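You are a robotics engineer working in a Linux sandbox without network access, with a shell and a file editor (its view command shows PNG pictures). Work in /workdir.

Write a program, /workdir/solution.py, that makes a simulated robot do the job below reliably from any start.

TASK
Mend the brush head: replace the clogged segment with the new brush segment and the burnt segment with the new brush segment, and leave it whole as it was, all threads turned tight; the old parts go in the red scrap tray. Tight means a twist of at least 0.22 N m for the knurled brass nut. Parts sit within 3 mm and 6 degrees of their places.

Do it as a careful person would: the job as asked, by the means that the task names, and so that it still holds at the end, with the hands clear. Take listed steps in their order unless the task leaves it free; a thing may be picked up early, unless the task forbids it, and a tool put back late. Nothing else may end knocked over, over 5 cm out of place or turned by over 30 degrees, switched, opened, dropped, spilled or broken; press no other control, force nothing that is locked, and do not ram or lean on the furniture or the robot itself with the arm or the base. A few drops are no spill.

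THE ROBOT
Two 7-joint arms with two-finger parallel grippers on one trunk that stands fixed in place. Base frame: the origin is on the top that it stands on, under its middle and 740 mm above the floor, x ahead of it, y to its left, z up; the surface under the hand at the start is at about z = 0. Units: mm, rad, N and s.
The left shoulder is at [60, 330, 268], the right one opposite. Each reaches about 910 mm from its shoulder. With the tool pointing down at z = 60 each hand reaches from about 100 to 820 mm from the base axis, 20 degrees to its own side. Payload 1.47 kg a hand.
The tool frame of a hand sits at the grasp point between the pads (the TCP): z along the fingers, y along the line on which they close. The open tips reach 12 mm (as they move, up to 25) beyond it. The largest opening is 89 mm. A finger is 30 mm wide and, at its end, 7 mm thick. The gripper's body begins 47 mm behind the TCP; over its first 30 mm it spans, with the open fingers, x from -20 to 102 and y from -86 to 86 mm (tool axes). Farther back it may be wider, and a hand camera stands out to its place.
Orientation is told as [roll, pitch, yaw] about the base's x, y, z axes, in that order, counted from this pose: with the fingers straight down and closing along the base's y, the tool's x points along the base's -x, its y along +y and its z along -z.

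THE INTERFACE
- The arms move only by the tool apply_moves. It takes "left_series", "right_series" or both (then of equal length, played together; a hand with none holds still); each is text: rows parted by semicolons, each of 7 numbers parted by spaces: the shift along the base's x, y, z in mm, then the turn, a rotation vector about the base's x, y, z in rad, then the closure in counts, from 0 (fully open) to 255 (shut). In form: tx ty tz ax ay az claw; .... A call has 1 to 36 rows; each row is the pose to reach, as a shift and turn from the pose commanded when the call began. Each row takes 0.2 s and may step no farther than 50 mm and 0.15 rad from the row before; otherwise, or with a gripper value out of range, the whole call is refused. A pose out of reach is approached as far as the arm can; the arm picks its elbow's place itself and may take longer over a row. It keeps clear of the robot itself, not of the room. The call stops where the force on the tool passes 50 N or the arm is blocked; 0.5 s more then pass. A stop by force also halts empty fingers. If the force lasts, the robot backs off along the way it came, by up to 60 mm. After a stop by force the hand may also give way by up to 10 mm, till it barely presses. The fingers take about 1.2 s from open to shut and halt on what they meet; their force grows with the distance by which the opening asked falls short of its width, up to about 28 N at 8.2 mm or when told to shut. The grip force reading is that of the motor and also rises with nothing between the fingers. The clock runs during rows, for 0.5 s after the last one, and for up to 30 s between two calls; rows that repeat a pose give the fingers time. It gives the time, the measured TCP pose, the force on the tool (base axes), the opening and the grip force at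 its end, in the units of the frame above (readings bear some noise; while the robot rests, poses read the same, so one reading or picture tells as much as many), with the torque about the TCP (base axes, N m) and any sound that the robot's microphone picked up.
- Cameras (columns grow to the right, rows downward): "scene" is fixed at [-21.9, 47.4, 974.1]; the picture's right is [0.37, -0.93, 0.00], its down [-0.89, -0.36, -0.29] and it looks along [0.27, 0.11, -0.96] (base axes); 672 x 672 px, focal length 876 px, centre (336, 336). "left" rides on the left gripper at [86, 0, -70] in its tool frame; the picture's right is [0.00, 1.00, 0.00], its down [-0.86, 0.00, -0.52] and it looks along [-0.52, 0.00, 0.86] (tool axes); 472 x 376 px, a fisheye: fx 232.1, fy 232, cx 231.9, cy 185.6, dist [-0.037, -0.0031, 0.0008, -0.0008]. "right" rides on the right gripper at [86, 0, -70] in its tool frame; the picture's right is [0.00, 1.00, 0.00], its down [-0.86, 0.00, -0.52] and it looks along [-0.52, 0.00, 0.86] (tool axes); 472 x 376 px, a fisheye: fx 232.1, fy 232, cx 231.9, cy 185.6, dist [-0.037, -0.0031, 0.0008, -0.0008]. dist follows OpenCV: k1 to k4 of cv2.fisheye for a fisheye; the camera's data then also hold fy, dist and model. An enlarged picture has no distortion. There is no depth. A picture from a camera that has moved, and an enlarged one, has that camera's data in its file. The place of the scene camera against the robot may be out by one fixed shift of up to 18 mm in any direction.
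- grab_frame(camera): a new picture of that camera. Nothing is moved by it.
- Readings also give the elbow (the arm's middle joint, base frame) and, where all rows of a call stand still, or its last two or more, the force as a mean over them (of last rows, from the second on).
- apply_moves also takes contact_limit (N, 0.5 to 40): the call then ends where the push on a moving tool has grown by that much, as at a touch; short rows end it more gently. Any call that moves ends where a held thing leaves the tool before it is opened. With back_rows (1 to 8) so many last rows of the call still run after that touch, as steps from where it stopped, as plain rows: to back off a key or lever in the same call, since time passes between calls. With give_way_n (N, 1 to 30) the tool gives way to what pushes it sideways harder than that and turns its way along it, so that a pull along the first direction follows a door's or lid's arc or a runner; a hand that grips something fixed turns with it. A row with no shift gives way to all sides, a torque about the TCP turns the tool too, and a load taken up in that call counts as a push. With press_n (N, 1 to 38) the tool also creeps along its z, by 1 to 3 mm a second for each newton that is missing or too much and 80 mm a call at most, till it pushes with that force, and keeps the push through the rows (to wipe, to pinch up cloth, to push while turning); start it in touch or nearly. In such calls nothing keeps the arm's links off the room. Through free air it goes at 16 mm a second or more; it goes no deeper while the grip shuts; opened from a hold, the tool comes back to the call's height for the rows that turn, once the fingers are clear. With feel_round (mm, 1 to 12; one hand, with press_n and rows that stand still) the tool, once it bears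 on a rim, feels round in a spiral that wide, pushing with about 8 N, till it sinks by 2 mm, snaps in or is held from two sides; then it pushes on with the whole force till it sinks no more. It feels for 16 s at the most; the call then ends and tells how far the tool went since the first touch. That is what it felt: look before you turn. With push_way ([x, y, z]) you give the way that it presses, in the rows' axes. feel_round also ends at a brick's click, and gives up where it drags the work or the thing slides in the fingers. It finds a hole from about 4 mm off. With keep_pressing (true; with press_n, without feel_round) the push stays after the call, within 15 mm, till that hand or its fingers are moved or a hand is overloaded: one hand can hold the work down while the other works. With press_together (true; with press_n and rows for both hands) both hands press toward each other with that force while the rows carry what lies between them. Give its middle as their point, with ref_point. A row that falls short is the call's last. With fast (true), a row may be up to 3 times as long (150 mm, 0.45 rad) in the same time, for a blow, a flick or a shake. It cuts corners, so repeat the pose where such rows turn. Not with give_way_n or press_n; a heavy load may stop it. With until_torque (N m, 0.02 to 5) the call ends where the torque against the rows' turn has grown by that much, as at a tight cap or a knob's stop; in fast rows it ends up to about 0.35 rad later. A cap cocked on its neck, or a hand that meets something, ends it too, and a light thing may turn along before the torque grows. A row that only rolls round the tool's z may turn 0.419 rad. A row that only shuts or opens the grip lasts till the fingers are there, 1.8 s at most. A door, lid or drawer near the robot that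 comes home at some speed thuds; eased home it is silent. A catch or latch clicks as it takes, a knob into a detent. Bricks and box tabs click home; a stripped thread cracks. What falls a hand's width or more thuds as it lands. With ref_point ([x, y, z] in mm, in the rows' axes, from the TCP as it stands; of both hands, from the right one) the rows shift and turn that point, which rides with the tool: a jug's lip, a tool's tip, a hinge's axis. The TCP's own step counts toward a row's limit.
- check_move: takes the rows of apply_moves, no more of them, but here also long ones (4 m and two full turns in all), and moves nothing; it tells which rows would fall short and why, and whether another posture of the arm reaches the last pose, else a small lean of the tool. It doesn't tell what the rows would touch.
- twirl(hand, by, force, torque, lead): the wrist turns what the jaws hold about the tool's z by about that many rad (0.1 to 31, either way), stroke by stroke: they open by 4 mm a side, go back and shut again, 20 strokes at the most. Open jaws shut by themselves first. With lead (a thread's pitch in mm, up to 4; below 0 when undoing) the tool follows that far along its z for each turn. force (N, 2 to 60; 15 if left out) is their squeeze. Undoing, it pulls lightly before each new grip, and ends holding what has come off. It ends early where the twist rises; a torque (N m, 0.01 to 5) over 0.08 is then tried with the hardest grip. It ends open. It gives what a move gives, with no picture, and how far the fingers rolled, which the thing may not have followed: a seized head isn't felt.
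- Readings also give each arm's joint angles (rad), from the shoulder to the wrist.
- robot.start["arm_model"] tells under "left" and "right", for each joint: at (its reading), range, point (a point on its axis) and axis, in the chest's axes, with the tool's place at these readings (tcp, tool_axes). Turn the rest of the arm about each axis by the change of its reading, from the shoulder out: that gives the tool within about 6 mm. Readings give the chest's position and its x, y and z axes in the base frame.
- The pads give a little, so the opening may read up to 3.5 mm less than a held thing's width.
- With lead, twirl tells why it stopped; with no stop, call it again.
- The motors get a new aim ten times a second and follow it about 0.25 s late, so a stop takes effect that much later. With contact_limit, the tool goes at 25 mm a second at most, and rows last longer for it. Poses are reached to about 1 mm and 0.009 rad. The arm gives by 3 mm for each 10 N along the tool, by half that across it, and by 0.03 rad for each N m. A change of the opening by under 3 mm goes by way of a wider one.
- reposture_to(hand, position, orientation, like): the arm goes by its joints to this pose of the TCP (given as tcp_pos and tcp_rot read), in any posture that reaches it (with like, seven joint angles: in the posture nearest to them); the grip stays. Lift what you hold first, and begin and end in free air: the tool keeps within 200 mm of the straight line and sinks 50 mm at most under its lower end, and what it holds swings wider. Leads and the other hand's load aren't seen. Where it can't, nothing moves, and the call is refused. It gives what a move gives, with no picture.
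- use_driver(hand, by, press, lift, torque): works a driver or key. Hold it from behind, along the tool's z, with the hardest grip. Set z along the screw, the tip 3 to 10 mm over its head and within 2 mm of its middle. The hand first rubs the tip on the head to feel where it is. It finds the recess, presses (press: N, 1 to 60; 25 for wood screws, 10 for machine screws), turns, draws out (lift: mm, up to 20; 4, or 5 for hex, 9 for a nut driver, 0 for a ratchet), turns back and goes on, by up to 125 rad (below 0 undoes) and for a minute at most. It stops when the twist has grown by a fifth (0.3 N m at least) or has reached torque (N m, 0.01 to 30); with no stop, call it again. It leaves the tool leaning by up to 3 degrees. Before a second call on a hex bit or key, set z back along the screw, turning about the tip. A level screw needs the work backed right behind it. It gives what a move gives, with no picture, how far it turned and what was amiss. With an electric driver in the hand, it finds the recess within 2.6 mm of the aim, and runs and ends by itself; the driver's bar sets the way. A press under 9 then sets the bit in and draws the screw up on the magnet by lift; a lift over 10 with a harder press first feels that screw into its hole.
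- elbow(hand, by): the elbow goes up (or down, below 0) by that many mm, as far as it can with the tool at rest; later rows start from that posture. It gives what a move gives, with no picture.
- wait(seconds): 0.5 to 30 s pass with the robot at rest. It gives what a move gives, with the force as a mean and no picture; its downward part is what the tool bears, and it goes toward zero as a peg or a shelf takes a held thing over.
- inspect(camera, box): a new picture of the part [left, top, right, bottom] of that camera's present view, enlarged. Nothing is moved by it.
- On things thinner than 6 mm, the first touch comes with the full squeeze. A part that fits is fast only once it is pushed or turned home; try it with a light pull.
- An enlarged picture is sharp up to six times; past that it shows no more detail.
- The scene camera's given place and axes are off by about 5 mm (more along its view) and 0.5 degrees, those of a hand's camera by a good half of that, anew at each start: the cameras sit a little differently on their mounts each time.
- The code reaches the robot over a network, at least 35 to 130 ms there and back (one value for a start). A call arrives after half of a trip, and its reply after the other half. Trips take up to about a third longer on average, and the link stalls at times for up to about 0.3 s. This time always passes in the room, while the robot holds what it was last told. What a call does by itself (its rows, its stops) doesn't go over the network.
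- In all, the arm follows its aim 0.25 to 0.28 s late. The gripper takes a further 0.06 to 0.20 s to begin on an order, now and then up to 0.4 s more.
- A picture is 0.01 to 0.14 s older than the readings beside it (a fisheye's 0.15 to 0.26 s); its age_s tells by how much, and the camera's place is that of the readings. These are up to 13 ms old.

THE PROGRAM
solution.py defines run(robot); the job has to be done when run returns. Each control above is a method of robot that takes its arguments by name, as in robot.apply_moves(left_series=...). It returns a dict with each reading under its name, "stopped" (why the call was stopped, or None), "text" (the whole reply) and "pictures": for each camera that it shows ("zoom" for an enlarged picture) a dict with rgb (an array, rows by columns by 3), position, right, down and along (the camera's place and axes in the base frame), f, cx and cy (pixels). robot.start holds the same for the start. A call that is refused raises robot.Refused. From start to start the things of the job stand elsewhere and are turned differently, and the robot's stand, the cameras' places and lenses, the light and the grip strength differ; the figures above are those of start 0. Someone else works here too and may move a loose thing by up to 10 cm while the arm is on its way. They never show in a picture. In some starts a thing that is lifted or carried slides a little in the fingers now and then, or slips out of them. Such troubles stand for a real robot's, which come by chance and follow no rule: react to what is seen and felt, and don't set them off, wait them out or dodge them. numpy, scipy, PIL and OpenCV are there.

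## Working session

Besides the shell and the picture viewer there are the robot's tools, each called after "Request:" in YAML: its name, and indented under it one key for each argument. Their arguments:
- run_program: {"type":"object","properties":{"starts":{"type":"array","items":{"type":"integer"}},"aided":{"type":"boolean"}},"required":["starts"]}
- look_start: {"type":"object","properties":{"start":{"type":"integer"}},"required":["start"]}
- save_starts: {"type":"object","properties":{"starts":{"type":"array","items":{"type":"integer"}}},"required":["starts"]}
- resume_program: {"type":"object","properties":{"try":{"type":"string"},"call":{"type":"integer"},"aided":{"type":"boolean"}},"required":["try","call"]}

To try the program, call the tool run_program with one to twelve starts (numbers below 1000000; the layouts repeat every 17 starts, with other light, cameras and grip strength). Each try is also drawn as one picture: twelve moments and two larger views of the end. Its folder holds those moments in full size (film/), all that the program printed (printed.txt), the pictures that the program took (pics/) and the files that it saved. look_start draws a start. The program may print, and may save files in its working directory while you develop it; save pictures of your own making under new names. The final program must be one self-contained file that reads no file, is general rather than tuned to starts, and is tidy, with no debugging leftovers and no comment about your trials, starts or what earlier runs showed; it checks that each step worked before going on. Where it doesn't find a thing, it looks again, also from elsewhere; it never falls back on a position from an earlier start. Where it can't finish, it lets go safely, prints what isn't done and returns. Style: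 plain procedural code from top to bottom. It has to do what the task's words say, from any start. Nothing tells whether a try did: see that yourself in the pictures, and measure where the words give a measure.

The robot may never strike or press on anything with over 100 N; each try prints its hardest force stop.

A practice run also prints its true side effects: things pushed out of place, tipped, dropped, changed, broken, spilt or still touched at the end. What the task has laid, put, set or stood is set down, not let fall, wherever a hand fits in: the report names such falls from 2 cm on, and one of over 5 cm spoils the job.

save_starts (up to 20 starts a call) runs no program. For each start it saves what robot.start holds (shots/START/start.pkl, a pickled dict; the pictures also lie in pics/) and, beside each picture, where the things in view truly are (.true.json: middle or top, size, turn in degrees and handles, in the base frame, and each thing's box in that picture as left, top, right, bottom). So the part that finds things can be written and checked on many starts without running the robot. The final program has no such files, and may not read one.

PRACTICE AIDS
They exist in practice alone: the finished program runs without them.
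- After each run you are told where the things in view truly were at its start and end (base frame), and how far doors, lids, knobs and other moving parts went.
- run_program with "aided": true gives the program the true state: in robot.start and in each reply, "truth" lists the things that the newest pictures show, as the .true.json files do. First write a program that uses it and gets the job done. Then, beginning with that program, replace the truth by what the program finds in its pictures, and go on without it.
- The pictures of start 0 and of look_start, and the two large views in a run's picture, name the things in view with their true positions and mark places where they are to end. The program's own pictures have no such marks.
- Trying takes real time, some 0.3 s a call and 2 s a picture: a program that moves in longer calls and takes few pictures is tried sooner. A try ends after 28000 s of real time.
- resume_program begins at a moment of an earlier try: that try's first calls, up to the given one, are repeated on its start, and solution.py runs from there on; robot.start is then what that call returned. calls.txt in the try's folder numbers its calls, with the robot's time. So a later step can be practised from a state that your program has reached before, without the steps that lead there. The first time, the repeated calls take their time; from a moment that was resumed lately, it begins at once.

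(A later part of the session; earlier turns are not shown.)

```bash
cd /workdir; sed -n 1,620p solution.py
```

```text
"""Mend the brush head.

The nut, the washer and the clamp disc come off and are laid aside; the clogged and the burnt segment are
changed for the two spare ones and go into the scrap tray; disc, washer and nut go back, and the nut is turned
tight. A pose is [x, y, z, roll, pitch, yaw] in the base frame; a part's pose is that of the middle of its
underside (for a segment: under its bristles, with x pointing from toe to heel).
"""
from functools import lru_cache
from itertools import product

import cv2
import numpy as np
from scipy.ndimage import distance_transform_edt, gaussian_filter1d
from scipy.optimize import least_squares
from scipy.spatial.transform import Rotation

state = {}


class Trouble(Exception):
    """A step cannot be finished."""


class Dropped(Trouble):
    """The part at work has slipped out of the hand, or is not where it was let go."""


class HemmedIn(Trouble):
    """A loose part is not to be seen, or the fingers cannot get at it."""


class OutOfReach(Trouble):
    """The arm cannot get there from its present posture."""


# ---------------------------------------------------------------- geometry
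def wrap(angle):
    return (angle + np.pi) % (2 * np.pi) - np.pi


def unit(angle):
    return np.array([np.cos(angle), np.sin(angle)])


def gap(a, b):
    return np.linalg.norm(np.asarray(a[:2]) - b[:2])


def at(xy, z, yaw=0.0, pitch=0.0):
    return np.array([xy[0], xy[1], z, 0.0, pitch, yaw])


def at_height(pose, z):
    return np.r_[pose[:2], z, pose[3:]]


def turn_of(angles):
    return Rotation.from_euler("xyz", angles).as_matrix()


def frame(pose):
    return np.r_[np.c_[turn_of(pose[3:]), pose[:3]], [[0, 0, 0, 1]]]


def pose_of(matrix):
    return np.r_[matrix[:3, 3], Rotation.from_matrix(matrix[:3, :3]).as_euler("xyz")]


def placed(points, pose):
    return points @ turn_of(pose[3:]).T + pose[:3]


def ring(radius, *heights):
    return np.array([[*radius * unit(a), z] for z in heights for a in np.arange(72) * np.pi / 36])


def brick(x0, x1, y0, y1, *heights):
    return np.array([[x, y, z] for x in (x0, x1) for y in (y0, y1) for z in heights], float)


# ---------------------------------------------------------------- the parts (mm)
NUT, BOSS = np.r_[ring(17, 5, 15), ring(16, 4, 16)], ring(11, 0, 4)
WASHER, WASHER_FACE = np.r_[ring(14, 0.6, 7.4), ring(13.4, 0, 8)], ring(13.8, 7.6)
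DISC, HUB = ring(48.4, 2.2, 4.7), ring(20, 0, 18)
FOOT, BLOCK = brick(-28, 16, -17, 17, 1, 8), brick(-16, 16, -17, 17, 8, 18)
BRISTLES, WORN_BRISTLES = brick(-15.5, 15.5, -15.5, 15.5, 18, 52), brick(-14, 14, -15.5, 15.5, 18, 49)
TRAY = np.r_[brick(-85, 85, -65, 65, 35), brick(-77, 77, -57, 57, 0)]
PLATTER_TOP, POCKET_FLOOR, STUD_TOP, BRISTLE_TOP, TRAY_FLOOR, TRAY_TOP = 52.0, 46.0, 89.0, 99.0, 4.0, 35.0
PLATTER_RADIUS, POCKET_RADIUS, THREAD_PITCH, TIGHT_TWIST = 88.6, 66.0, 1.5, 0.22
PLATTER, STUD = ring(PLATTER_RADIUS, PLATTER_TOP), ring(6, PLATTER_TOP, STUD_TOP)
WHOLE_HEAD = np.r_[ring(PLATTER_RADIUS + 1, 42, PLATTER_TOP), ring(82, BRISTLE_TOP)]
POCKET = brick(-29.5, 17.5, -18.5, 18.5, PLATTER_TOP)

# pieces: convex solids with their colours; outline: the solid whose edges are fitted, the shade they show in and its
# colour; mirrors: the share of its height that takes on the colour of what it lies on; width: between the pads;
# hold: the TCP over its underside; home: its underside's height on the head.
ROUND = {"round": True, "worn": False, "mirrors": 0.0}
SEGMENT = {"round": False, "mirrors": 0.0, "radius": 33, "top": 53, "width": 32, "hold": 47.0, "home": POCKET_FLOOR}
WORN = {**SEGMENT, "worn": True, "pieces": [(WORN_BRISTLES, "grey"), (BLOCK, "grey"), (FOOT, "grey")]}
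KINDS = {
    "brass nut": {**ROUND, "pieces": [(NUT, "brass"), (BOSS, "brass")], "outline": (NUT, "redness", "brass"),
                  "radius": 17, "top": 16, "width": 33, "hold": 26.0, "home": 80.0},
    "washer": {**ROUND, "pieces": [(WASHER, "grey")], "outline": (WASHER_FACE, "brightness", "grey"), "mirrors": 0.65,
               "radius": 14, "top": 8, "width": 28, "hold": 25.9, "home": 72.0},
    "clamp disc": {**ROUND, "pieces": [(DISC, "blue"), (HUB, "blue")], "outline": (DISC, "blueness", "blue"),
                   "radius": 49, "top": 18, "width": 39, "hold": 29.8, "home": 54.0},
    "good segment": {**SEGMENT, "worn": False, "pieces": [(BRISTLES, "orange"), (BLOCK, "dark"), (FOOT, "dark")]},
    "clogged segment": WORN,
    "burnt segment": WORN,
}


def new_part(name, pose, place):
    """place is "head" (in its seat), "astray" (loose on the head), "bench", "hand" or "tray".

    "known" says whether the pose is good enough to grip by, "fallen" whether it may lie any way up; "scores" adds
    up how well each way fitted since it was last touched, and "spoilt" lists the grips that have failed since."""
    part = {**KINDS[name], "name": name, "pose": pose, "seat": pose.copy() if place == "head" else None,
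            "place": place, "known": place == "head", "fallen": False, "rest": np.eye(4), "scores": 0.0, "spoilt": []}
    state["parts"].append(part)
    return part


def pocket_pose(index):
    yaw = state["head"][5] + index * np.pi / 3
    return at(state["head"][:2] + POCKET_RADIUS * unit(yaw), POCKET_FLOOR, yaw)


def corners_of(part):
    return np.concatenate([solid for solid, _ in part["pieces"]])


def middle_of(part, pose):
    return placed(np.array([0, 0, 0.56 * part["top"]]), pose)


def is_nut(part):
    return part["name"] == "brass nut"


def is_small(part):
    return part["radius"] < 20


def upright(part):
    return turn_of(part["pose"][3:])[2, 2] > 0.9


def finger_solids(opening):
    """What the fingers and their links may hide, in the frame of a hand's pose."""
    return [brick(-15, 15, side * opening / 2, side * (opening / 2 + thickness), low, high)
            for side in (-1, 1) for thickness, low, high in ((8, -24.5, 0), (16, -6, 20), (40, 20, 50))]


@lru_cache
def hand_points(opening):
    """Points on fingers and links, under the camera (at -x) and round the wrist, in the frame of a hand's pose."""
    backs = {6: (7.5, 15, 21, 32), 15: (7.5, 7.5, 12, 32)}
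    fingers = [[x, side * (opening / 2 + out), z] for x in (-15, -6, 6, 15) for side in (-1, 1)
               for z in np.linspace(-24.5, 31.5, 9) for out in (0, np.interp(z, (-24.5, -14, 14, 31), backs[abs(x)]))]
    links = [[x, share * (70 + 0.18 * opening), 47] for x in (-15, 15) for share in np.linspace(-1, 1, 9)]
    camera = [[x, y, 47] for x in np.linspace(-102, 20, 9) for y in np.linspace(-22, 22, 4)]
    return np.r_[fingers, links, camera, ring(44, 77)[::3], ring(55, 150, 270)[::4]]


# ---------------------------------------------------------------- moving the hand at work
SHOULDER = {"left": np.array([60.0, 330.0]), "right": np.array([60.0, -330.0])}
OTHER = {"left": "right", "right": "left"}
MIRROR = {"left": 1.0, "right": -1.0}
FULL_OPENING, NEAR_REACH, FAR_REACH, TRAVEL_HEIGHT, WRIST_RANGE = 89.0, 205.0, 695.0, 162.0, 2.5


def reading(name):
    return np.array(state["reply"][f"{state['hand']}_{name}"], float)


def measured():
    return np.r_[reading("tcp_pos"), reading("tcp_rot")]


def aim():
    return state["aim"][state["hand"]]


def set_aim(pose):
    state["aim"][state["hand"]] = np.array(pose, float)


def bearing(xy, hand=None):
    x, y = xy[:2] - SHOULDER[hand or state["hand"]]
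    return np.arctan2(y, x)


def span(xy, hand=None):
    return gap(xy, SHOULDER[hand or state["hand"]])


def wrist(pose, hand=None):
    """The last joint's angle at a pose; 0 has the camera on the side away from the shoulder."""
    return wrap(pose[5] - bearing(pose, hand) + np.pi)


def with_wrist(xy, z, angle):
    return at(xy, z, bearing(xy) + np.pi + angle)


def series(poses):
    rows, last = [], np.zeros(3)
    for pose in poses:
        turn = Rotation.from_matrix(turn_of(pose[3:]) @ turn_of(aim()[3:]).T).as_rotvec()
        axis = turn / max(np.linalg.norm(turn), 1e-9)
        last = turn + 2 * np.pi * round((last - turn) @ axis / (2 * np.pi)) * axis
        numbers = " ".join(f"{v:.4f}" for v in np.r_[pose[:3] - aim()[:3], last])
        rows.append(f"{numbers} {state['claw'][state['hand']]}")
    return {f"{state['hand']}_series": "; ".join(rows)}


def pause(seconds=0.5):
    state["reply"] = state["robot"].wait(seconds=seconds)


def play(poses, **options):
    """Send the hand through the poses; returns why it stopped early, or None."""
    while len(poses):
        origin, batch, poses = aim(), poses[:36], poses[36:]
        state["reply"] = state["robot"].apply_moves(**series(batch), **options)
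        stop = state["reply"]["stopped"] or ("out of reach" if "out of reach" in state["reply"]["text"] else None)
        if stop and "contact_limit" in options:
            set_aim(at_height(origin, measured()[2]))
        else:
            set_aim(measured() if stop or "press_n" in options else batch[-1])
        if state["held"] and (reading("opening") < state["held"]["pinch"] - 8 or "left the" in (stop or "")):
            name, state["held"] = state["held"]["name"], None
            raise Dropped(f"the {name} slipped out of the fingers")
        if stop:
            return stop
    return None


def path(start, goal, shares):
    """Poses between two poses, round the arm's own foot and within the wrist's range."""
    first, last = wrist(start), wrist(goal)
    if start is aim():
        joint = MIRROR[state["hand"]] * reading("joint angles")[6]
        first = joint + wrap(first - joint)
    if abs(last) > 2.9 and abs(wrap(last - first)) < 0.5:
        last = first + wrap(last - first)
    change = goal - start
    change[5] = last - first + wrap(bearing(goal) - bearing(start))
    nearest = min(span(start), span(goal), 300.0)
    poses = [start + share * change for share in shares]
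    for pose in poses:
        pose[:2] = SHOULDER[state["hand"]] + unit(bearing(pose)) * max(span(pose), nearest)
    return poses


def move(goal, step=22.0):
    """An eased move through free air."""
    for _ in range(2):
        rates = 30 * np.diff(path(aim(), goal, np.linspace(0, 1, 31)), axis=0)
        count = 3 + int(max(np.linalg.norm(rates[:, :3], axis=1).max() / step, np.linalg.norm(rates[0, 3:]) / 0.075))
        s = np.minimum(np.arange(1, count + 2) / count, 1)
        stop = play(path(aim(), goal, s ** 3 * (10 - 15 * s + 6 * s * s)))
        if stop is None:
            drift = measured() - aim()
            return set_aim(aim() + 0.25 * np.r_[drift[:3], wrap(drift[3:])])
        if stop != "out of reach":
            raise Trouble(f"the {state['hand']} hand was stopped on its way: {stop}")
    raise OutOfReach(f"the {state['hand']} hand cannot reach where it has to go")


def move_z(z, step=22.0):
    move(at_height(aim(), z), step)


def rise():
    """Leave the way the hand came, up to the height at which it travels."""
    while state["way_out"]:
        move(state["way_out"].pop())
    if aim()[2] < TRAVEL_HEIGHT - 3:
        move_z(TRAVEL_HEIGHT, 14.0)


def climb(z):
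    """Go high up, drawing the arm in if it is stretched or has the other one over it."""
    rise()
    if aim()[2] < z - 3:
        far, near = (np.r_[SHOULDER[state["hand"]] + unit(bearing(aim())) * min(span(aim()), radius), z, aim()[3:]]
                     for radius in (500, 300))
        for waypoint in [far] if reachable([far]) else [at_height(near, aim()[2]), near]:
            move(waypoint)


def settle(goal, tolerance=0.8):
    """Nudge the hand until it reads the place asked for, unless something is in its way."""
    for _ in range(8):
        error = goal[:3] - measured()[:3]
        if np.linalg.norm(error * [1, 1, 0.8]) < tolerance or np.linalg.norm(reading("ft_force")) > 8:
            break
        play([aim() + np.r_[0.6 * error, 0, 0, 0]])


def feel(z, limit=4.0, slow=np.inf):
    """Go straight up or down to z, slowly over the last `slow` mm; True if a touch ended the move."""
    way, left, poses = np.sign(z - aim()[2]), abs(z - aim()[2]), []
    while left > 0:
        left = max(0.0, left - (2.0 if left <= slow else 5.0))
        poses.append(at_height(aim(), z - way * left))
    return bool(play(poses, contact_limit=limit))


def feel_round():
    """Slide the held part about under a light push until it sinks in."""
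    play([aim()] * 3, press_n=10, feel_round=4)
    play([aim() + [0, 0, 2, 0, 0, 0]] * 2)


def jaws(opening):
    claw = int(round(255 * (1 - opening / FULL_OPENING)))
    if claw != state["claw"][state["hand"]]:
        state["claw"][state["hand"]] = claw
        play([aim()] * 2)


def reachable(goals):
    poses, start = [], aim()
    for goal in goals:
        poses += path(start, goal, np.linspace(0, 1, 8)[1:])
        start = poses[-1]
    return "fall short" not in state["robot"].check_move(**series(poses))["text"]


def swing(direction, radius, z, joint=0.0):
    """Go by the joints to a pose with the elbow straight above the arm's line."""
    hand, robot = state["hand"], state["robot"]
    like = [-MIRROR[hand] * direction, -0.3, 0.0, 1.9, 0.0, 1.6, MIRROR[hand] * joint]
    goal = at(SHOULDER[hand] + radius * unit(direction), z, wrap(joint + direction - np.pi))
    order = {"hand": hand, "position": goal[:3].tolist(), "orientation": goal[3:].tolist(), "like": like}
    try:
        state["reply"] = robot.reposture_to(**order)
    except robot.Refused:
        robot.elbow(hand=hand, by=200)
        state["reply"] = robot.reposture_to(**order)
    set_aim(measured() if state["reply"]["stopped"] else goal)
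    if state["reply"]["stopped"]:
        raise Trouble(f"the {hand} arm was stopped on its way: {state['reply']['stopped']}")


def take_turn(hand):
    """Draw the other arm out of the way and bring this one over the bench."""
    head = state["head"]
    state["hand"] = OTHER[hand]
    climb(400)
    if span(head) < 290:
        swing(MIRROR[state["hand"]] * 2.77, 450, 400)
    else:
        swing(bearing(head), 220, 540, MIRROR[state["hand"]] * 1.5)
    state["hand"] = hand
    climb(400)
    swing(bearing(head), np.clip(span(head) - 60, 280, 500), 420, -np.pi / 2)


def use(hand):
    """Make this the hand at work; its arm is also posed anew if a slanted grip has left the wrist flipped over."""
    if state["hand"] != hand or reading("joint angles")[5] < 0:
        take_turn(hand)


# ---------------------------------------------------------------- pictures
COLOURS = ("mat", "red", "orange", "brass", "blue", "grey", "dark")
MAT_COLOUR = np.array([0.78, 1.0, 0.79])


def ramp(values, low, high):
    return np.clip((values - low) / (high - low), 0.0, 1.0)


def white_balance(rgb):
    """The gains that undo a camera's colour cast, from the green mat in one of its pictures."""
    r, g, b = np.moveaxis(rgb.astype(float), 2, 0)
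    mat = (r + b < 1.8 * g) & (r < 1.1 * g) & (g > 50)
    if mat.mean() < 0.05:
        return np.ones(3)
    gains = MAT_COLOUR / np.median(rgb[mat], axis=0)
    return gains / gains[1]


def colour_maps(rgb, gains):
    """How much each pixel looks like each material (0 to 1), and plain shades to find edges in."""
    rgb = np.minimum(rgb * gains, 255 * gains.min()).astype(np.float32)
    r, g, b = np.moveaxis(rgb, 2, 0)
    smooth = cv2.GaussianBlur(rgb, (0, 0), 1.0)
    hue, _, value = np.moveaxis(cv2.cvtColor(smooth, cv2.COLOR_RGB2HSV), 2, 0)
    hue = (hue + 60) % 360 - 60
    strength = (value - smooth.min(axis=2)) / (value + 12)

    def band(low, high, least):
        return ramp(hue, low - 3, low + 3) * ramp(-hue, -high - 3, -high + 3) * ramp(strength, least - 0.06, least + 0.06)

    level = np.percentile(value, 75)
    maps = {"mat": band(70, 160, 0.11) * ramp(value, 0.2 * level, 0.32 * level),
            "red": band(-20, 7, 0.33) * ramp(value, 0.25 * level, 0.4 * level),
            "orange": band(9, 31, 0.4), "brass": band(31, 58, 0.36), "blue": band(205, 250, 0.33)}
    maps["grey"] = np.clip(1 - sum(maps.values()), 0, 1)
    maps["dark"] = maps["grey"] * ramp(-value, -1.0 * level, -0.75 * level)
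    maps.update(seen=np.ones_like(value), value=value, brightness=np.sqrt(b + g) / 10,
                darkness=-np.sqrt(r + g + b) / 12, blueness=(b - r) / (b + r + 30), redness=2 * (r - g) / (r + g + 30))
    return maps


def paint(image, picture, solid, value):
    cv2.fillConvexPoly(image, cv2.convexHull(project(picture, solid).astype(np.int32)), float(value))


def masked(picture, solids):
    """The picture with what these solids hide counted as unseen."""
    maps, seen = dict(picture["maps"]), np.ones_like(picture["maps"]["seen"])
    for solid in solids:
        paint(seen, picture, solid, 0)
    for name in (*COLOURS, "seen"):
        maps[name] = maps[name] * seen
    return {**picture, "maps": maps}


def prepared(picture, hand=None, load=()):
    """The picture with its colour maps; a hand's picture without its own fingers and their load."""
    picture = {**picture, "hand": hand, "maps": colour_maps(picture["rgb"], state["gains"][hand or "scene"])}
    if hand is None:
        return picture
    pose = np.r_[state["reply"][f"{hand}_tcp_pos"], state["reply"][f"{hand}_tcp_rot"]]
    picture["tool"] = turn_of(pose[3:])
    return masked(picture, [placed(solid, pose) for solid in [*finger_solids(state["reply"][f"{hand}_opening"]), *load]])


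def photo(camera=None):
    camera, part = camera or state["hand"], state["held"]
    picture = state["robot"].grab_frame(camera=camera)["pictures"][camera]
    load = [placed(solid, pose_of(np.linalg.inv(part["grip"]))) for solid, _ in part["pieces"]] if part else []
    return prepared(picture, None if camera == "scene" else camera, load)


def close_up(point, radius):
    """An enlarged picture by the hand at work that shows about `radius` mm round the point."""
    hand = state["hand"]
    lens = {**state["robot"].start["pictures"][hand], "hand": None}
    then = np.r_[state["robot"].start[f"{hand}_tcp_pos"], state["robot"].start[f"{hand}_tcp_rot"]]
    point = (frame(then) @ np.linalg.inv(frame(measured())) @ np.r_[point[:3], 1])[:3]
    half = int(np.clip(lens["f"] * np.arctan(radius / np.linalg.norm(point - lens["position"])), 45, 130))
    size = np.array(lens["rgb"].shape[1::-1])
    x, y = np.clip(project(lens, point), half, size - half).astype(int).tolist()
    reply = state["robot"].inspect(camera=hand, box=[x - half, y - half, x + half, y + half])
    return prepared(reply["pictures"]["zoom"], hand)


def camera_of(picture, mount=None):
    """The camera's place and axes, corrected by how it really sits on the hand."""
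    position, axes = picture["position"], np.array([picture[k] for k in ("right", "down", "along")])
    if picture["hand"] is None:
        return position, axes
    mount = state["mount"][picture["hand"]] if mount is None else mount
    turn = Rotation.from_rotvec(picture["tool"] @ mount[3:]).as_matrix()
    return position + picture["tool"] @ mount[:3], axes @ turn.T


def project(picture, points, mount=None):
    position, axes = camera_of(picture, mount)
    local = (np.asarray(points, float) - position) @ axes.T
    side = np.maximum(np.hypot(local[..., 0], local[..., 1]), 1e-9)
    angle = np.arctan2(side, local[..., 2])
    if picture.get("model") == "fisheye":
        radius = angle * (1 + sum(k * angle ** (2 * n + 2) for n, k in enumerate(picture["dist"])))
    else:
        radius = np.tan(np.minimum(angle, 1.45))
    focal = np.array([picture["f"], picture.get("fy", picture["f"])])
    pixels = local[..., :2] * (radius / side)[..., None] * focal + [picture["cx"], picture["cy"]]
    return np.where(angle[..., None] < 1.4, pixels, -1e4)


def sample(image, pixels):
    pixels = np.asarray(pixels, np.float32) - 0.5
    return cv2.remap(image, pixels[..., 0], pixels[..., 1], cv2.INTER_LINEAR, borderValue=0)


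def edges_of(picture, solid, shade, colour, pose, reach, mount=None):
    """Look for a convex solid's outline within reach (mm) of where the pose puts it.

    Returns the solid's points on the outline, the pixels found, the normals and the weights."""
    corners = project(picture, placed(solid, pose), mount)
    hull = cv2.convexHull(corners.astype(np.float32), returnPoints=False).ravel()
    loop = np.r_[hull, hull[0]]
    length = np.r_[0, np.cumsum(np.linalg.norm(np.diff(corners[loop], axis=0), axis=1))]
    stations = np.linspace(0, length[-1], 100, endpoint=False) + length[-1] / 200
    side = np.searchsorted(length, stations) - 1
    points = np.stack([np.interp(stations, length, solid[loop, k]) for k in range(3)], axis=1)
    pixels = project(picture, placed(points, pose), mount)
    along = corners[loop[side + 1]] - corners[loop[side]]
    along /= np.linalg.norm(along, axis=1, keepdims=True)
    normals = along[:, ::-1] * [1, -1]
    normals *= np.sign(np.sum(normals * (pixels - corners[hull].mean(axis=0))))
    reach *= picture["f"] / np.linalg.norm(pose[:3] - picture["position"])
    offsets = np.arange(-reach - 2, reach + 2.01, 0.25)
    lines = pixels[:, None] + offsets[:, None] * normals[:, None]
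    profile = sum(sample(picture["maps"][shade], lines + k * along[:, None]) for k in (-1.5, 0, 1.5)) / 3
    fall = -gaussian_filter1d(profile, 3.5, axis=1, order=1, mode="nearest")
    best = np.argmax(fall * np.exp(-0.5 * (offsets / reach) ** 2), axis=1)
    rows = np.arange(len(best))
    for _ in range(3):
        best = np.clip(best, 1, len(offsets) - 2)
        best = best + np.sign(fall[rows, best + 1] - fall[rows, best - 1]).astype(int) * (
            np.maximum(fall[rows, best + 1], fall[rows, best - 1]) > fall[rows, best])
    size = np.array(picture["rgb"].shape[1::-1])
    inside = np.all((lines > 2) & (lines < size - 2), axis=(1, 2)) & (np.abs(offsets[best]) < reach + 1)
    weights = ramp(fall[rows, best], 0.002, 0.012) * inside * sample(picture["maps"]["seen"], lines).min(axis=1)
    pixels = pixels + offsets[best, None] * normals
    return points, pixels, normals, weights * sample(picture["maps"][colour], (pixels - 3.5 * normals)[None])[0]


def fit_edges(pictures, model, pose, free, reaches, mount=None):
    """Refine the free ones of the pose's six numbers (and the mount, if given) on the model's outlines.

    The model lists (solid, shade, colour). Returns the pose, the mount and the share of edges that agree."""
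    def unpack(x):
        moved = np.array(pose, float)
        moved[free] = x[:len(free)]
        return moved, (None if mount is None else x[len(free):])

    def misses(x, found):
        moved, sitting = unpack(x)
        return np.concatenate([weights * np.sum((project(picture, placed(points, moved), sitting) - pixels) * normals, axis=1)
                               for picture, points, pixels, normals, weights in found])

    def cost(x, found, scale):
        prior = [] if mount is None else x[len(free):] / [3, 3, 3, 0.005, 0.005, 0.005]
        return np.r_[scale * np.arctan(misses(x, found) / scale), prior]

    x = np.r_[np.array(pose, float)[free], [] if mount is None else mount]
    for reach in reaches:
        moved, sitting = unpack(x)
        found = [(picture, *edges_of(picture, *piece, moved, reach, sitting)) for picture in pictures for piece in model]
        x = least_squares(cost, x, args=(found, max(0.8, reach)), x_scale="jac", max_nfev=12).x
    weights = np.concatenate([item[4] for item in found])
    agree = np.mean((np.abs(misses(x, found)) < weights) & (weights > 0.2))
    return *unpack(x), agree


def plan_view(picture, centre, z, half, step=1.0):
    """For a square of the level plane at height z (rows along y), where each point lies in the picture."""
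    ticks = np.arange(-half, half + step / 2, step)
    x, y = np.meshgrid(centre[0] + ticks, centre[1] + ticks)
    return np.dstack([x, y]), project(picture, np.dstack([x, y, np.full_like(x, z)]))


def disc_mean(image, radius):
    ticks = np.arange(-int(radius), int(radius) + 1)
    kernel = (np.hypot(*np.meshgrid(ticks, ticks)) <= radius).astype(np.float32)
    return cv2.filter2D(image, -1, kernel / kernel.sum(), borderType=cv2.BORDER_CONSTANT)


def peaks(score, grid, least, apart):
    """The best places of a score, best first, each at least `apart` mm from the others."""
    found, score = [], score.copy()
    while score.max() > least and len(found) < 40:
        near = np.linalg.norm(grid - grid.reshape(-1, 2)[score.argmax()], axis=2) < apart
        found.append(grid[near & (score > 0.9 * score.max())].mean(axis=0))
        score[near] = 0
    return found


def blobs(picture, colour, radius, z, centre, reach, fill=0.5):
    """Places within reach of the centre where a patch of this colour and radius has mat or tray round it."""
    step = 3.0
    grid, pixels = plan_view(picture, centre, z, reach + radius + 40, step)
    shade = sample(picture["maps"][colour], pixels)
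    ground = sample(picture["maps"]["mat"] + picture["maps"]["red"] * (colour != "red"), pixels)
    inner, outer = disc_mean(shade, 0.8 * radius / step), disc_mean(shade, (radius + 40) / step)
    score = (inner - outer) * (inner > fill) * (disc_mean(ground, (radius + 40) / step) > 0.12)
    return peaks(score * (np.abs(grid - centre[:2]).max(axis=2) < reach), grid, fill / 2, 2 * radius)


def match(picture, pieces, xy, turns, slack=16, mirrors=0.0):
    """The resting pose near xy whose outline and colours fit the picture best, and how well (1 at best).

    Also returns, for each of the turns, its score followed by its best pose."""
    corners = np.concatenate([solid for solid, _ in pieces])
    eye = camera_of(picture)[0]
    z = 0.5 * corners[:, 2].max()
    size = int(np.linalg.norm(corners - [0, 0, z], axis=1).max() * 1.5) + 6
    _, pixels = plan_view(picture, xy, z, size + slack)
    view = {name: sample(picture["maps"][name], pixels) for name in (*COLOURS, "seen")}
    evidence = {colour: 1.3 * view[colour] - 0.3 * view["seen"] - 0.7 * view["mat"] for _, colour in pieces}
    best, fits = (-np.inf,), []
    for turn in turns:
        turned = placed(corners, np.r_[0, 0, 0, turn])
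        middle = (turned.min(axis=0) + turned.max(axis=0))[:2] / 2
        pose = np.r_[xy - middle, -turned[:, 2].min() if any(turn[:2]) else 0.0, turn]
        masks = {colour: np.zeros((2 * size + 1,) * 2, np.float32) for colour in evidence}
        for solid, colour in sorted(pieces, key=lambda piece: placed(piece[0], pose)[:, 2].mean()):
            points = placed(solid, pose)
            rays = points[points[:, 2] >= mirrors * points[:, 2].max() - 0.01] - eye
            flat = eye[:2] + rays[:, :2] * (z - eye[2]) / rays[:, 2:] - xy + size
            hull = cv2.convexHull(np.round(flat * 16).astype(np.int32))
            for name, mask in masks.items():
                cv2.fillConvexPoly(mask, hull, float(name == colour), shift=4)
        score = sum(cv2.matchTemplate(evidence[name], mask, cv2.TM_CCORR) for name, mask in masks.items())
        _, top, _, (x, y) = cv2.minMaxLoc(score)
        pose[:2] += [x - slack, y - slack]
        fits.append([top, *pose])
        if top > best[0]:
            best = (top, pose, sum(masks.values()), x, y)
    top, pose, body, x, y = best
    halo = cv2.dilate(body, np.ones((13, 13))) > cv2.dilate(body, np.ones((5, 5)))
    spill = view[pieces[0][1]][y:y + len(body), x:x + len(body)][halo].mean()
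    return pose, top / body.sum() - spill, np.array(fits)


# ---------------------------------------------------------------- finding things
YAWS = np.arange(48) * np.pi / 24
ATTITUDES = [(0, 0), (np.pi / 2, 0), (-np.pi / 2, 0), (0, 1.56), (0, -1.83), (np.pi, 0)]
```

```bash
cd /workdir; sed -n 620,930p solution.py
```

```text
def find_head(pictures):
    """The middle of the blue disc that has orange bristles round it, or None."""
    best, place = 0.25, None
    for picture in pictures:
        grid, low = plan_view(picture, (300, 0), 58, 600, 4.0)
        _, high = plan_view(picture, (300, 0), 85, 600, 4.0)
        blue, orange = sample(picture["maps"]["blue"], low), sample(picture["maps"]["orange"], high)
        score = (disc_mean(blue, 48 / 4) - disc_mean(blue, 110 / 4)) * (disc_mean(orange, 88 / 4) > 0.08)
        if score.max() > best:
            best, place = score.max(), peaks(score, grid, 0.25, 100)[0]
    return place


def bristle_tops(picture, name, yaws):
    """The mean of a colour map over the bristles' tops at these places round the head."""
    patch = np.array([[POCKET_RADIUS + x, y, BRISTLE_TOP - 3] for x in range(-10, 11, 4) for y in range(-10, 11, 4)])
    return np.array([sample(picture["maps"][name], project(picture, placed(patch, at(state["head"], 0, yaw)))[None]).mean()
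                     for yaw in yaws])


def name_segments(pictures):
    """Find how the head is turned; returns what each pocket holds (clogged bristles are grey, burnt ones black)."""
    yaws = np.arange(120) * np.pi / 60
    orange = sum(bristle_tops(picture, "orange", yaws) for picture in pictures)
    state["head"][5] = np.angle(np.sum(orange * np.exp(6j * yaws))) / 6
    yaws = state["head"][5] + np.arange(6) * np.pi / 3
    orange, value = (np.mean([bristle_tops(picture, name, yaws) for picture in pictures], axis=0)
                     for name in ("orange", "value"))
    worn = sorted(np.flatnonzero(orange < 0.3), key=lambda index: value[index])
    if len(worn) != 2:
        raise Trouble(f"{len(worn)} worn segments were seen on the head instead of two")
    names = dict(zip(worn, ("burnt segment", "clogged segment")))
    return [names.get(index, "good segment") for index in range(6)]


def find_tray(picture, near, reach):
    """The tray's pose, or None."""
    turns = [(0, 0, yaw) for yaw in np.arange(60) * np.pi / 60]
    for xy in blobs(picture, "red", 60, 25, near, reach)[:3]:
        pose, quality, _ = match(picture, [(TRAY, "red")], xy, turns, 40)
        if quality > 0.33:
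            return pose
    return None


def turns_of(part):
    """The ways in which a loose part may lie."""
    if part["round"]:
        return [(0, 0, 0)] + [(np.pi / 2, 0, yaw) for yaw in YAWS if part["fallen"] and is_small(part)]
    return [(*attitude, yaw) for attitude in (ATTITUDES if part["fallen"] else ATTITUDES[:1]) for yaw in YAWS]


def match_part(part, picture, xy):
    """As match, for a part that is seen at xy and lies on the bench, or on the disc that was laid aside."""
    floor, eye = 0.0, picture["position"]
    for other in state["parts"]:
        if other is not part and other["name"] == "clamp disc" and other["place"] == "bench":
            for radius, _, top in (solid.max(axis=0) for solid, _ in other["pieces"]):
                floor = top if gap(xy + (eye[:2] - xy) * top / eye[2], other["pose"]) < radius else floor
    pose, quality, fits = match({**picture, "position": eye - [0, 0, floor]}, part["pieces"],
                                xy + (eye[:2] - xy) * floor / eye[2], turns_of(part), mirrors=part["mirrors"])
    pose[2] += floor
    fits[:, 3] += floor
    return pose, quality, fits


def sightings(part, picture, near, reach, close=False):
    """What looks like the part and is not the head or another known thing, as (quality, pose, fits), best first.

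    In a close picture a round part that lies flat is also judged, and placed, by its outline."""
    picture, colour = masked(picture, [placed(WHOLE_HEAD, state["head"])]), part["pieces"][0][1]
    radius, z = (part["radius"], 0.7 * part["top"]) if part["round"] else (17, 32)
    taken = [(other["pose"], 28) for other in state["parts"] if other is not part and other["place"] in ("bench", "tray")
             and (other["pieces"][0][1] == colour or colour == "grey" and not other["round"])]
    taken += [(state["head"], 84), *((shoulder, 80) for shoulder in SHOULDER.values())]
    places = [xy for xy in blobs(picture, colour, radius, z, near, reach, 0.5 - 0.4 * part["mirrors"] * part["fallen"])
              if on_mat(xy) > -10 and all(gap(xy, place) > size for place, size in taken)]
    found = []
    for xy in sorted(places, key=lambda xy: gap(xy, near))[:8]:
        pose, quality, fits = match_part(part, picture, xy)
        quality += 0.28 * part["mirrors"] * any(pose[3:5])
        if close and part["round"]:
            flat, _, agree = fit_edges([picture], [part["outline"]], fits[0, 1:], [0, 1], (7, 4, 2, 1))
            if agree > 0.7 or not any(pose[3:5]):
                pose, quality, fits[:, 1:] = flat, (quality + agree) / 2, flat
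        if quality > (0.45 if close else 0.35):
            found.append((quality, pose, fits))
    return sorted(found, key=lambda sighting: gap(sighting[1], near) / 400 - sighting[0])


def shows_boss(picture, pose):
    """Whether the nut that lies flat at the pose has the dark line of its boss on its upper face."""
    rays = np.array([ring(radius, 15) for radius in np.arange(7.5, 14.6, 0.25)])
    shade = sample(picture["maps"]["brightness"], project(picture, placed(rays, pose))) + 1e-3
    level = np.minimum(np.maximum.accumulate(shade), np.maximum.accumulate(shade[::-1])[::-1])
    return np.median((1 - shade / level).max(axis=0)) > 0.045


def locate(part, picture, near, reach):
    """Find a loose part in the picture within reach of a place, and note its pose."""
    found = sightings(part, picture, near, reach, close=True)
    if not found:
        return False
    _, pose, fits = found[0]
    stayed = gap(middle_of(part, pose), middle_of(part, part["pose"])) < 13
    part["scores"] = fits[:, 0] / np.abs(fits[:, 0]).max() + stayed * part["scores"]
    pose = fits[part["scores"].argmax(), 1:]
    if part["worn"] and not any(pose[3:5]):
        # All of one colour, it hardly shows toe from heel, so it keeps the way round that it had.
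        pose[5] = part["pose"][5] + wrap(2 * (pose[5] - part["pose"][5])) / 2
    if is_nut(part) and not any(pose[3:5]) and shows_boss(picture, pose):
        pose, _, _ = fit_edges([picture], [part["outline"]], pose + [0, 0, part["top"], np.pi, 0, 0], [0, 1], (4, 2, 1))
    part["pose"] = pose
    return True


def strange(part, picture):
    """Where the picture shows the part's colour on the head, although the head without it has another there."""
    colour = "dark" if part["worn"] else part["pieces"][0][1]
    alike = ("grey", "dark") if colour in ("grey", "dark") else (colour,)
    solids = [(placed(solid, other["pose"]), shade) for other in state["parts"] if other["place"] == "head"
              for solid, shade in other["pieces"]] + [(placed(STUD, state["head"]), "grey")]
    expected = np.ones_like(picture["maps"]["seen"])
    paint(expected, picture, placed(PLATTER, state["head"]), colour == "grey")
    for solid, shade in sorted(solids, key=lambda piece: piece[0][:, 2].max()):
        paint(expected, picture, solid, shade in alike)
    return picture["maps"][colour] * (1 - cv2.dilate(expected, np.ones((5, 5))))


def ringed(picture, pixels):
    """For each place of a plan view in mm steps, how much of a washer's two edges shows round it."""
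    down, across = np.gradient(cv2.GaussianBlur(sample(picture["maps"]["brightness"], pixels), (0, 0), 0.7))
    field = (across + 1j * down) ** 2 / (across ** 2 + down ** 2 + 0.015 ** 2)
    offset = np.arange(-16, 17) + 1j * np.arange(-16, 17)[:, None]
    weight = sum(np.exp(-((np.abs(offset) - radius) / 0.7) ** 2) for radius in (6.5, 14))
    kernel = weight / weight.sum() * np.exp(2j * np.angle(offset))
    return cv2.filter2D(field.real, -1, kernel.real) + cv2.filter2D(field.imag, -1, kernel.imag)


def find_on_head(part, pictures):
    """The middle of a part that lies on the head, from where pictures from three sides agree on it; or None."""
    views, radius = [strange(part, picture) for picture in pictures], 0.9 * part["radius"] if part["round"] else 16
    points, scores = [], []
    for z in np.arange(PLATTER_TOP + 3, BRISTLE_TOP + min(part["radius"], 25), 2.0):
        planes = [plan_view(picture, state["head"], z, 135) for picture in pictures]
        shades = np.sort([sample(view, pixels) for view, (_, pixels) in zip(views, planes)], axis=0)
        score = disc_mean(0.3 * shades[0] + 0.7 * shades[1], radius)
        if part["name"] == "washer":
            rings = np.sort([ringed(picture, plan_view(picture, state["head"], z + 4, 135)[1]) for picture in pictures], axis=0)
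            score = np.maximum(score, 0.37 * (rings[1] + rings[2]))
        near = np.linalg.norm(planes[0][0] - state["head"][:2], axis=2) < PLATTER_RADIUS
        scores.append(score[near])
        points.append(np.c_[planes[0][0][near], np.full(near.sum(), z)])
    points, scores = np.concatenate(points), np.concatenate(scores)
    best = (scores > 0.93 * scores.max()) & (np.linalg.norm(points - points[scores.argmax()], axis=1) < 40)
    return points[best].mean(axis=0) if scores.max() > 0.4 else None


# ---------------------------------------------------------------- room to work in
MAP_HALF, MAP_STEP = 560.0, 4.0
# Points of the hand, and how far each has to stay from the other arm's axis.
HAND_OUTLINE = np.array([[0, 86, 47], [0, -86, 47], [-102, 0, 47], [0, 0, 47], [0, 0, 270]])
ARM_MARGINS = np.array([52, 52, 52, 123, 123])


def cells(points):
    return (points[..., :2] - state["map_centre"] + MAP_HALF) / MAP_STEP


def map_bench(pictures):
    """Note for each place how far it is from the edge of the bare mat; the things of the job count as mat."""
    state["map_centre"] = state["head"][:2].copy()
    mat = np.max([sample(picture["maps"]["mat"], plan_view(picture, state["head"], 0, MAP_HALF, MAP_STEP)[1])
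                  for picture in pictures], axis=0)
    shapes = [placed(ring(125, 0), state["head"]), placed(brick(-108, 108, -88, 88, 0), state["tray"])]
    shapes += [placed(ring(140, 0), at(shoulder, 0)) for shoulder in SHOULDER.values()]
    shapes += [placed(ring(48, 0), part["pose"]) for part in state["parts"] if part["place"] == "bench"]
    for shape in shapes:
        cv2.fillConvexPoly(mat, cv2.convexHull(np.round(cells(shape)).astype(np.int32)), 1.0)
    bare = cv2.medianBlur(mat, 3) > 0.4
    state["margin"] = MAP_STEP * (distance_transform_edt(bare) - distance_transform_edt(~bare))


def on_mat(points):
    """How far inside the bare mat these places lie; less than 0 off it."""
    x, y = np.clip(np.round(cells(points)).astype(int), 0, len(state["margin"]) - 1).T
    return state["margin"][y, x]


def prism(solid, pose, is_round):
    """An upright prism round the solid: its middle and yaw, its radius or half length and width, and its top."""
    corners = placed(solid, np.r_[0, 0, 0, pose[3:5], 0])
    low, high = corners.min(axis=0), corners.max(axis=0)
    middle = placed((low + high) / 2, at(pose, 0, pose[5]))
    return at(middle, 0, pose[5]), (high - low)[:1 if is_round else 2] / 2, pose[2] + high[2]


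def obstacles(ignore=None):
    """What stands on the bench, as prisms."""
    walls = [brick(-85, 85, y, y + 8, TRAY_TOP) for y in (-65, 57)] + [brick(x, x + 8, -65, 65, TRAY_TOP) for x in (-85, 77)]
    return ([prism(solid, state["head"], True) for solid in (PLATTER, STUD)]
            + [prism(solid, state["tray"], False) for solid in walls]
            + [prism(solid, part["pose"], part["round"] and upright(part)) for part in state["parts"]
               if part is not ignore and part["place"] != "hand" for solid, _ in part["pieces"]])


def room(points, things):
    """Each point's distance from the nearest thing. What is not mat counts as a steep hill, as the leaflet is one."""
    distance = 0.8 * (on_mat(points) + points[:, 2] / 1.4)
    for middle, size, top in things:
        offset = points[:, :2] - middle[:2]
        if len(size) == 1:
            side = np.linalg.norm(offset, axis=1) - size[0]
        else:
            side = np.max(np.abs(offset @ np.c_[unit(middle[5]), unit(middle[5] + np.pi / 2)]) - size, axis=1)
        distance = np.minimum(distance, np.maximum(side, points[:, 2] - top))
    return distance


def clearance(pose, opening, things):
    return room(placed(hand_points(opening), pose), things).min()


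def low_approaches(pose, opening, things, part):
    """Beside the other arm the wrist only fits low down, so the hand comes to a part aslant from farther out."""
    other, low, routes = OTHER[state["hand"]], at_height(pose, pose[2] + 60), []
    if part and part["place"] != "hand" and span(pose, other) < 230:
        points = np.r_[placed(hand_points(opening), pose), placed(corners_of(part), part["pose"])] - pose[:3]
        for turn in (0, -0.6, 0.6, -1.2, 1.2):
            stage = np.r_[pose[:2] + 110 * unit(bearing(pose, other) + turn), TRAVEL_HEIGHT, pose[3:]]
            if all(room(points + between[:3], things).min() > 4 for between in np.linspace(stage, low, 12)):
                routes.append([stage, low])
    return routes[:2]


def go_over(pose, low_routes=()):
    """Go to the spot over the pose, straight or by way of the head, if the arm can go on to the pose from there."""
    hover = at_height(pose, max(pose[2], TRAVEL_HEIGHT))
    middle = [np.r_[state["head"][:2], max(aim()[2], hover[2]), end[3:]] for end in (aim(), hover)]
    for route in ([hover], [*middle, hover], *low_routes):
        if reachable([*route, pose]):
            for waypoint in route:
                move(waypoint)
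            state["way_out"] = [] if route[-1] is hover else route
            return True
    return False


def go_to_best(options, opening, part=None):
    """Of the options (cost, pose, what for), go over the cheapest that has room and is in reach; returns it."""
    things, ranked = obstacles(part), []
    for cost, pose, purpose in options:
        free, turn = clearance(pose, opening, things), abs(wrist(pose))
        if free > -3 and NEAR_REACH < span(pose) < FAR_REACH:
            cost += 6 * np.exp(-free / 2.5) + 1.5 * (turn > WRIST_RANGE) + 0.05 * (turn + abs(wrist(pose) - wrist(aim())))
            beside_arm = [span(point, OTHER[state["hand"]]) for point in placed(HAND_OUTLINE, pose)]
            ranked.append((cost + 0.6 * max(0, *(ARM_MARGINS - beside_arm)), pose, purpose))
    rise()
    for _ in range(min(len(ranked), 24)):
        _, pose, purpose = min(ranked, key=lambda option: option[0])
        if go_over(pose, low_approaches(pose, opening, things, part)):
            return pose, purpose
        # What is much like a pose out of reach is tried later.
        ranked = [(cost + 1.5 * (gap(other, pose) < 40 and np.abs(wrap(other[3:] - pose[3:])).max() < 0.1), other, what)
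                  for cost, other, what in ranked if other is not pose]
    return None, None


def go_over_head(pose):
    rise()
    if go_over(pose):
        return
    if not state["held"]:
        take_turn(state["hand"])
    if state["held"] or not go_over(pose):
        raise OutOfReach("the hand cannot reach its place on the head")


def go_to_view(xy, z, turn=0.0):
    """Bring the camera to where it looks down on xy: low down past the head, high up from the side `turn` asks for."""
    options = []
    for back, yaw in product((0, 70, 140), aim()[5] + np.arange(8) * np.pi / 4):
        pose, cost = at(xy[:2] - back * unit(yaw), z, yaw), abs(wrap(yaw - aim()[5] - turn))
        if z < 200:
            sight = xy[:2] - (back + 86) * unit(yaw) * BRISTLE_TOP / (z + 70)
            options.append((cost + back / 100 + 0.1 * max(0, 118 - gap(sight, state["head"])), pose, None))
        elif gap(pose, state["aim"][OTHER[state["hand"]]]) > 250:
            options.append((cost + abs(back - 70) / 100, pose, None))
    return go_to_best(options, FULL_OPENING)[0] is not None


def free_spots(part, hands):
    """Bare places on the mat for the part, in easy reach of these hands, near the head; as (cost, place)."""
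    ticks = np.arange(-400, 401, 8.0)
    grid = np.dstack(np.meshgrid(ticks, ticks)).reshape(-1, 2) + state["head"][:2]
    free = room(np.c_[grid, np.zeros(len(grid))], [*obstacles(part), (state["tray"], [85, 65], TRAY_TOP)])
    score = 1000 - np.linalg.norm(grid - state["head"][:2], axis=1)
    score -= 6 * np.maximum(0, part["radius"] + 48 - free) + 1000 * (free < part["radius"] + 14)
    for hand, shoulder in SHOULDER.items():
        reach = np.linalg.norm(grid - shoulder, axis=1)
        score -= 3 * (np.maximum(0, 280 - reach) + (hand in hands) * np.maximum(0, reach - 600))
    spots = []
    while score.max() > 0 and len(spots) < 8:
        spots.append((-score.max() / 100, grid[score.argmax()]))
        score[np.linalg.norm(grid - spots[-1][1], axis=1) < 50] = 0
    return spots


# ---------------------------------------------------------------- picking up and setting down
SLANT, PLAY, SHIFTS = 0.95, 13, (0, -6, 6, -11, 11)
```

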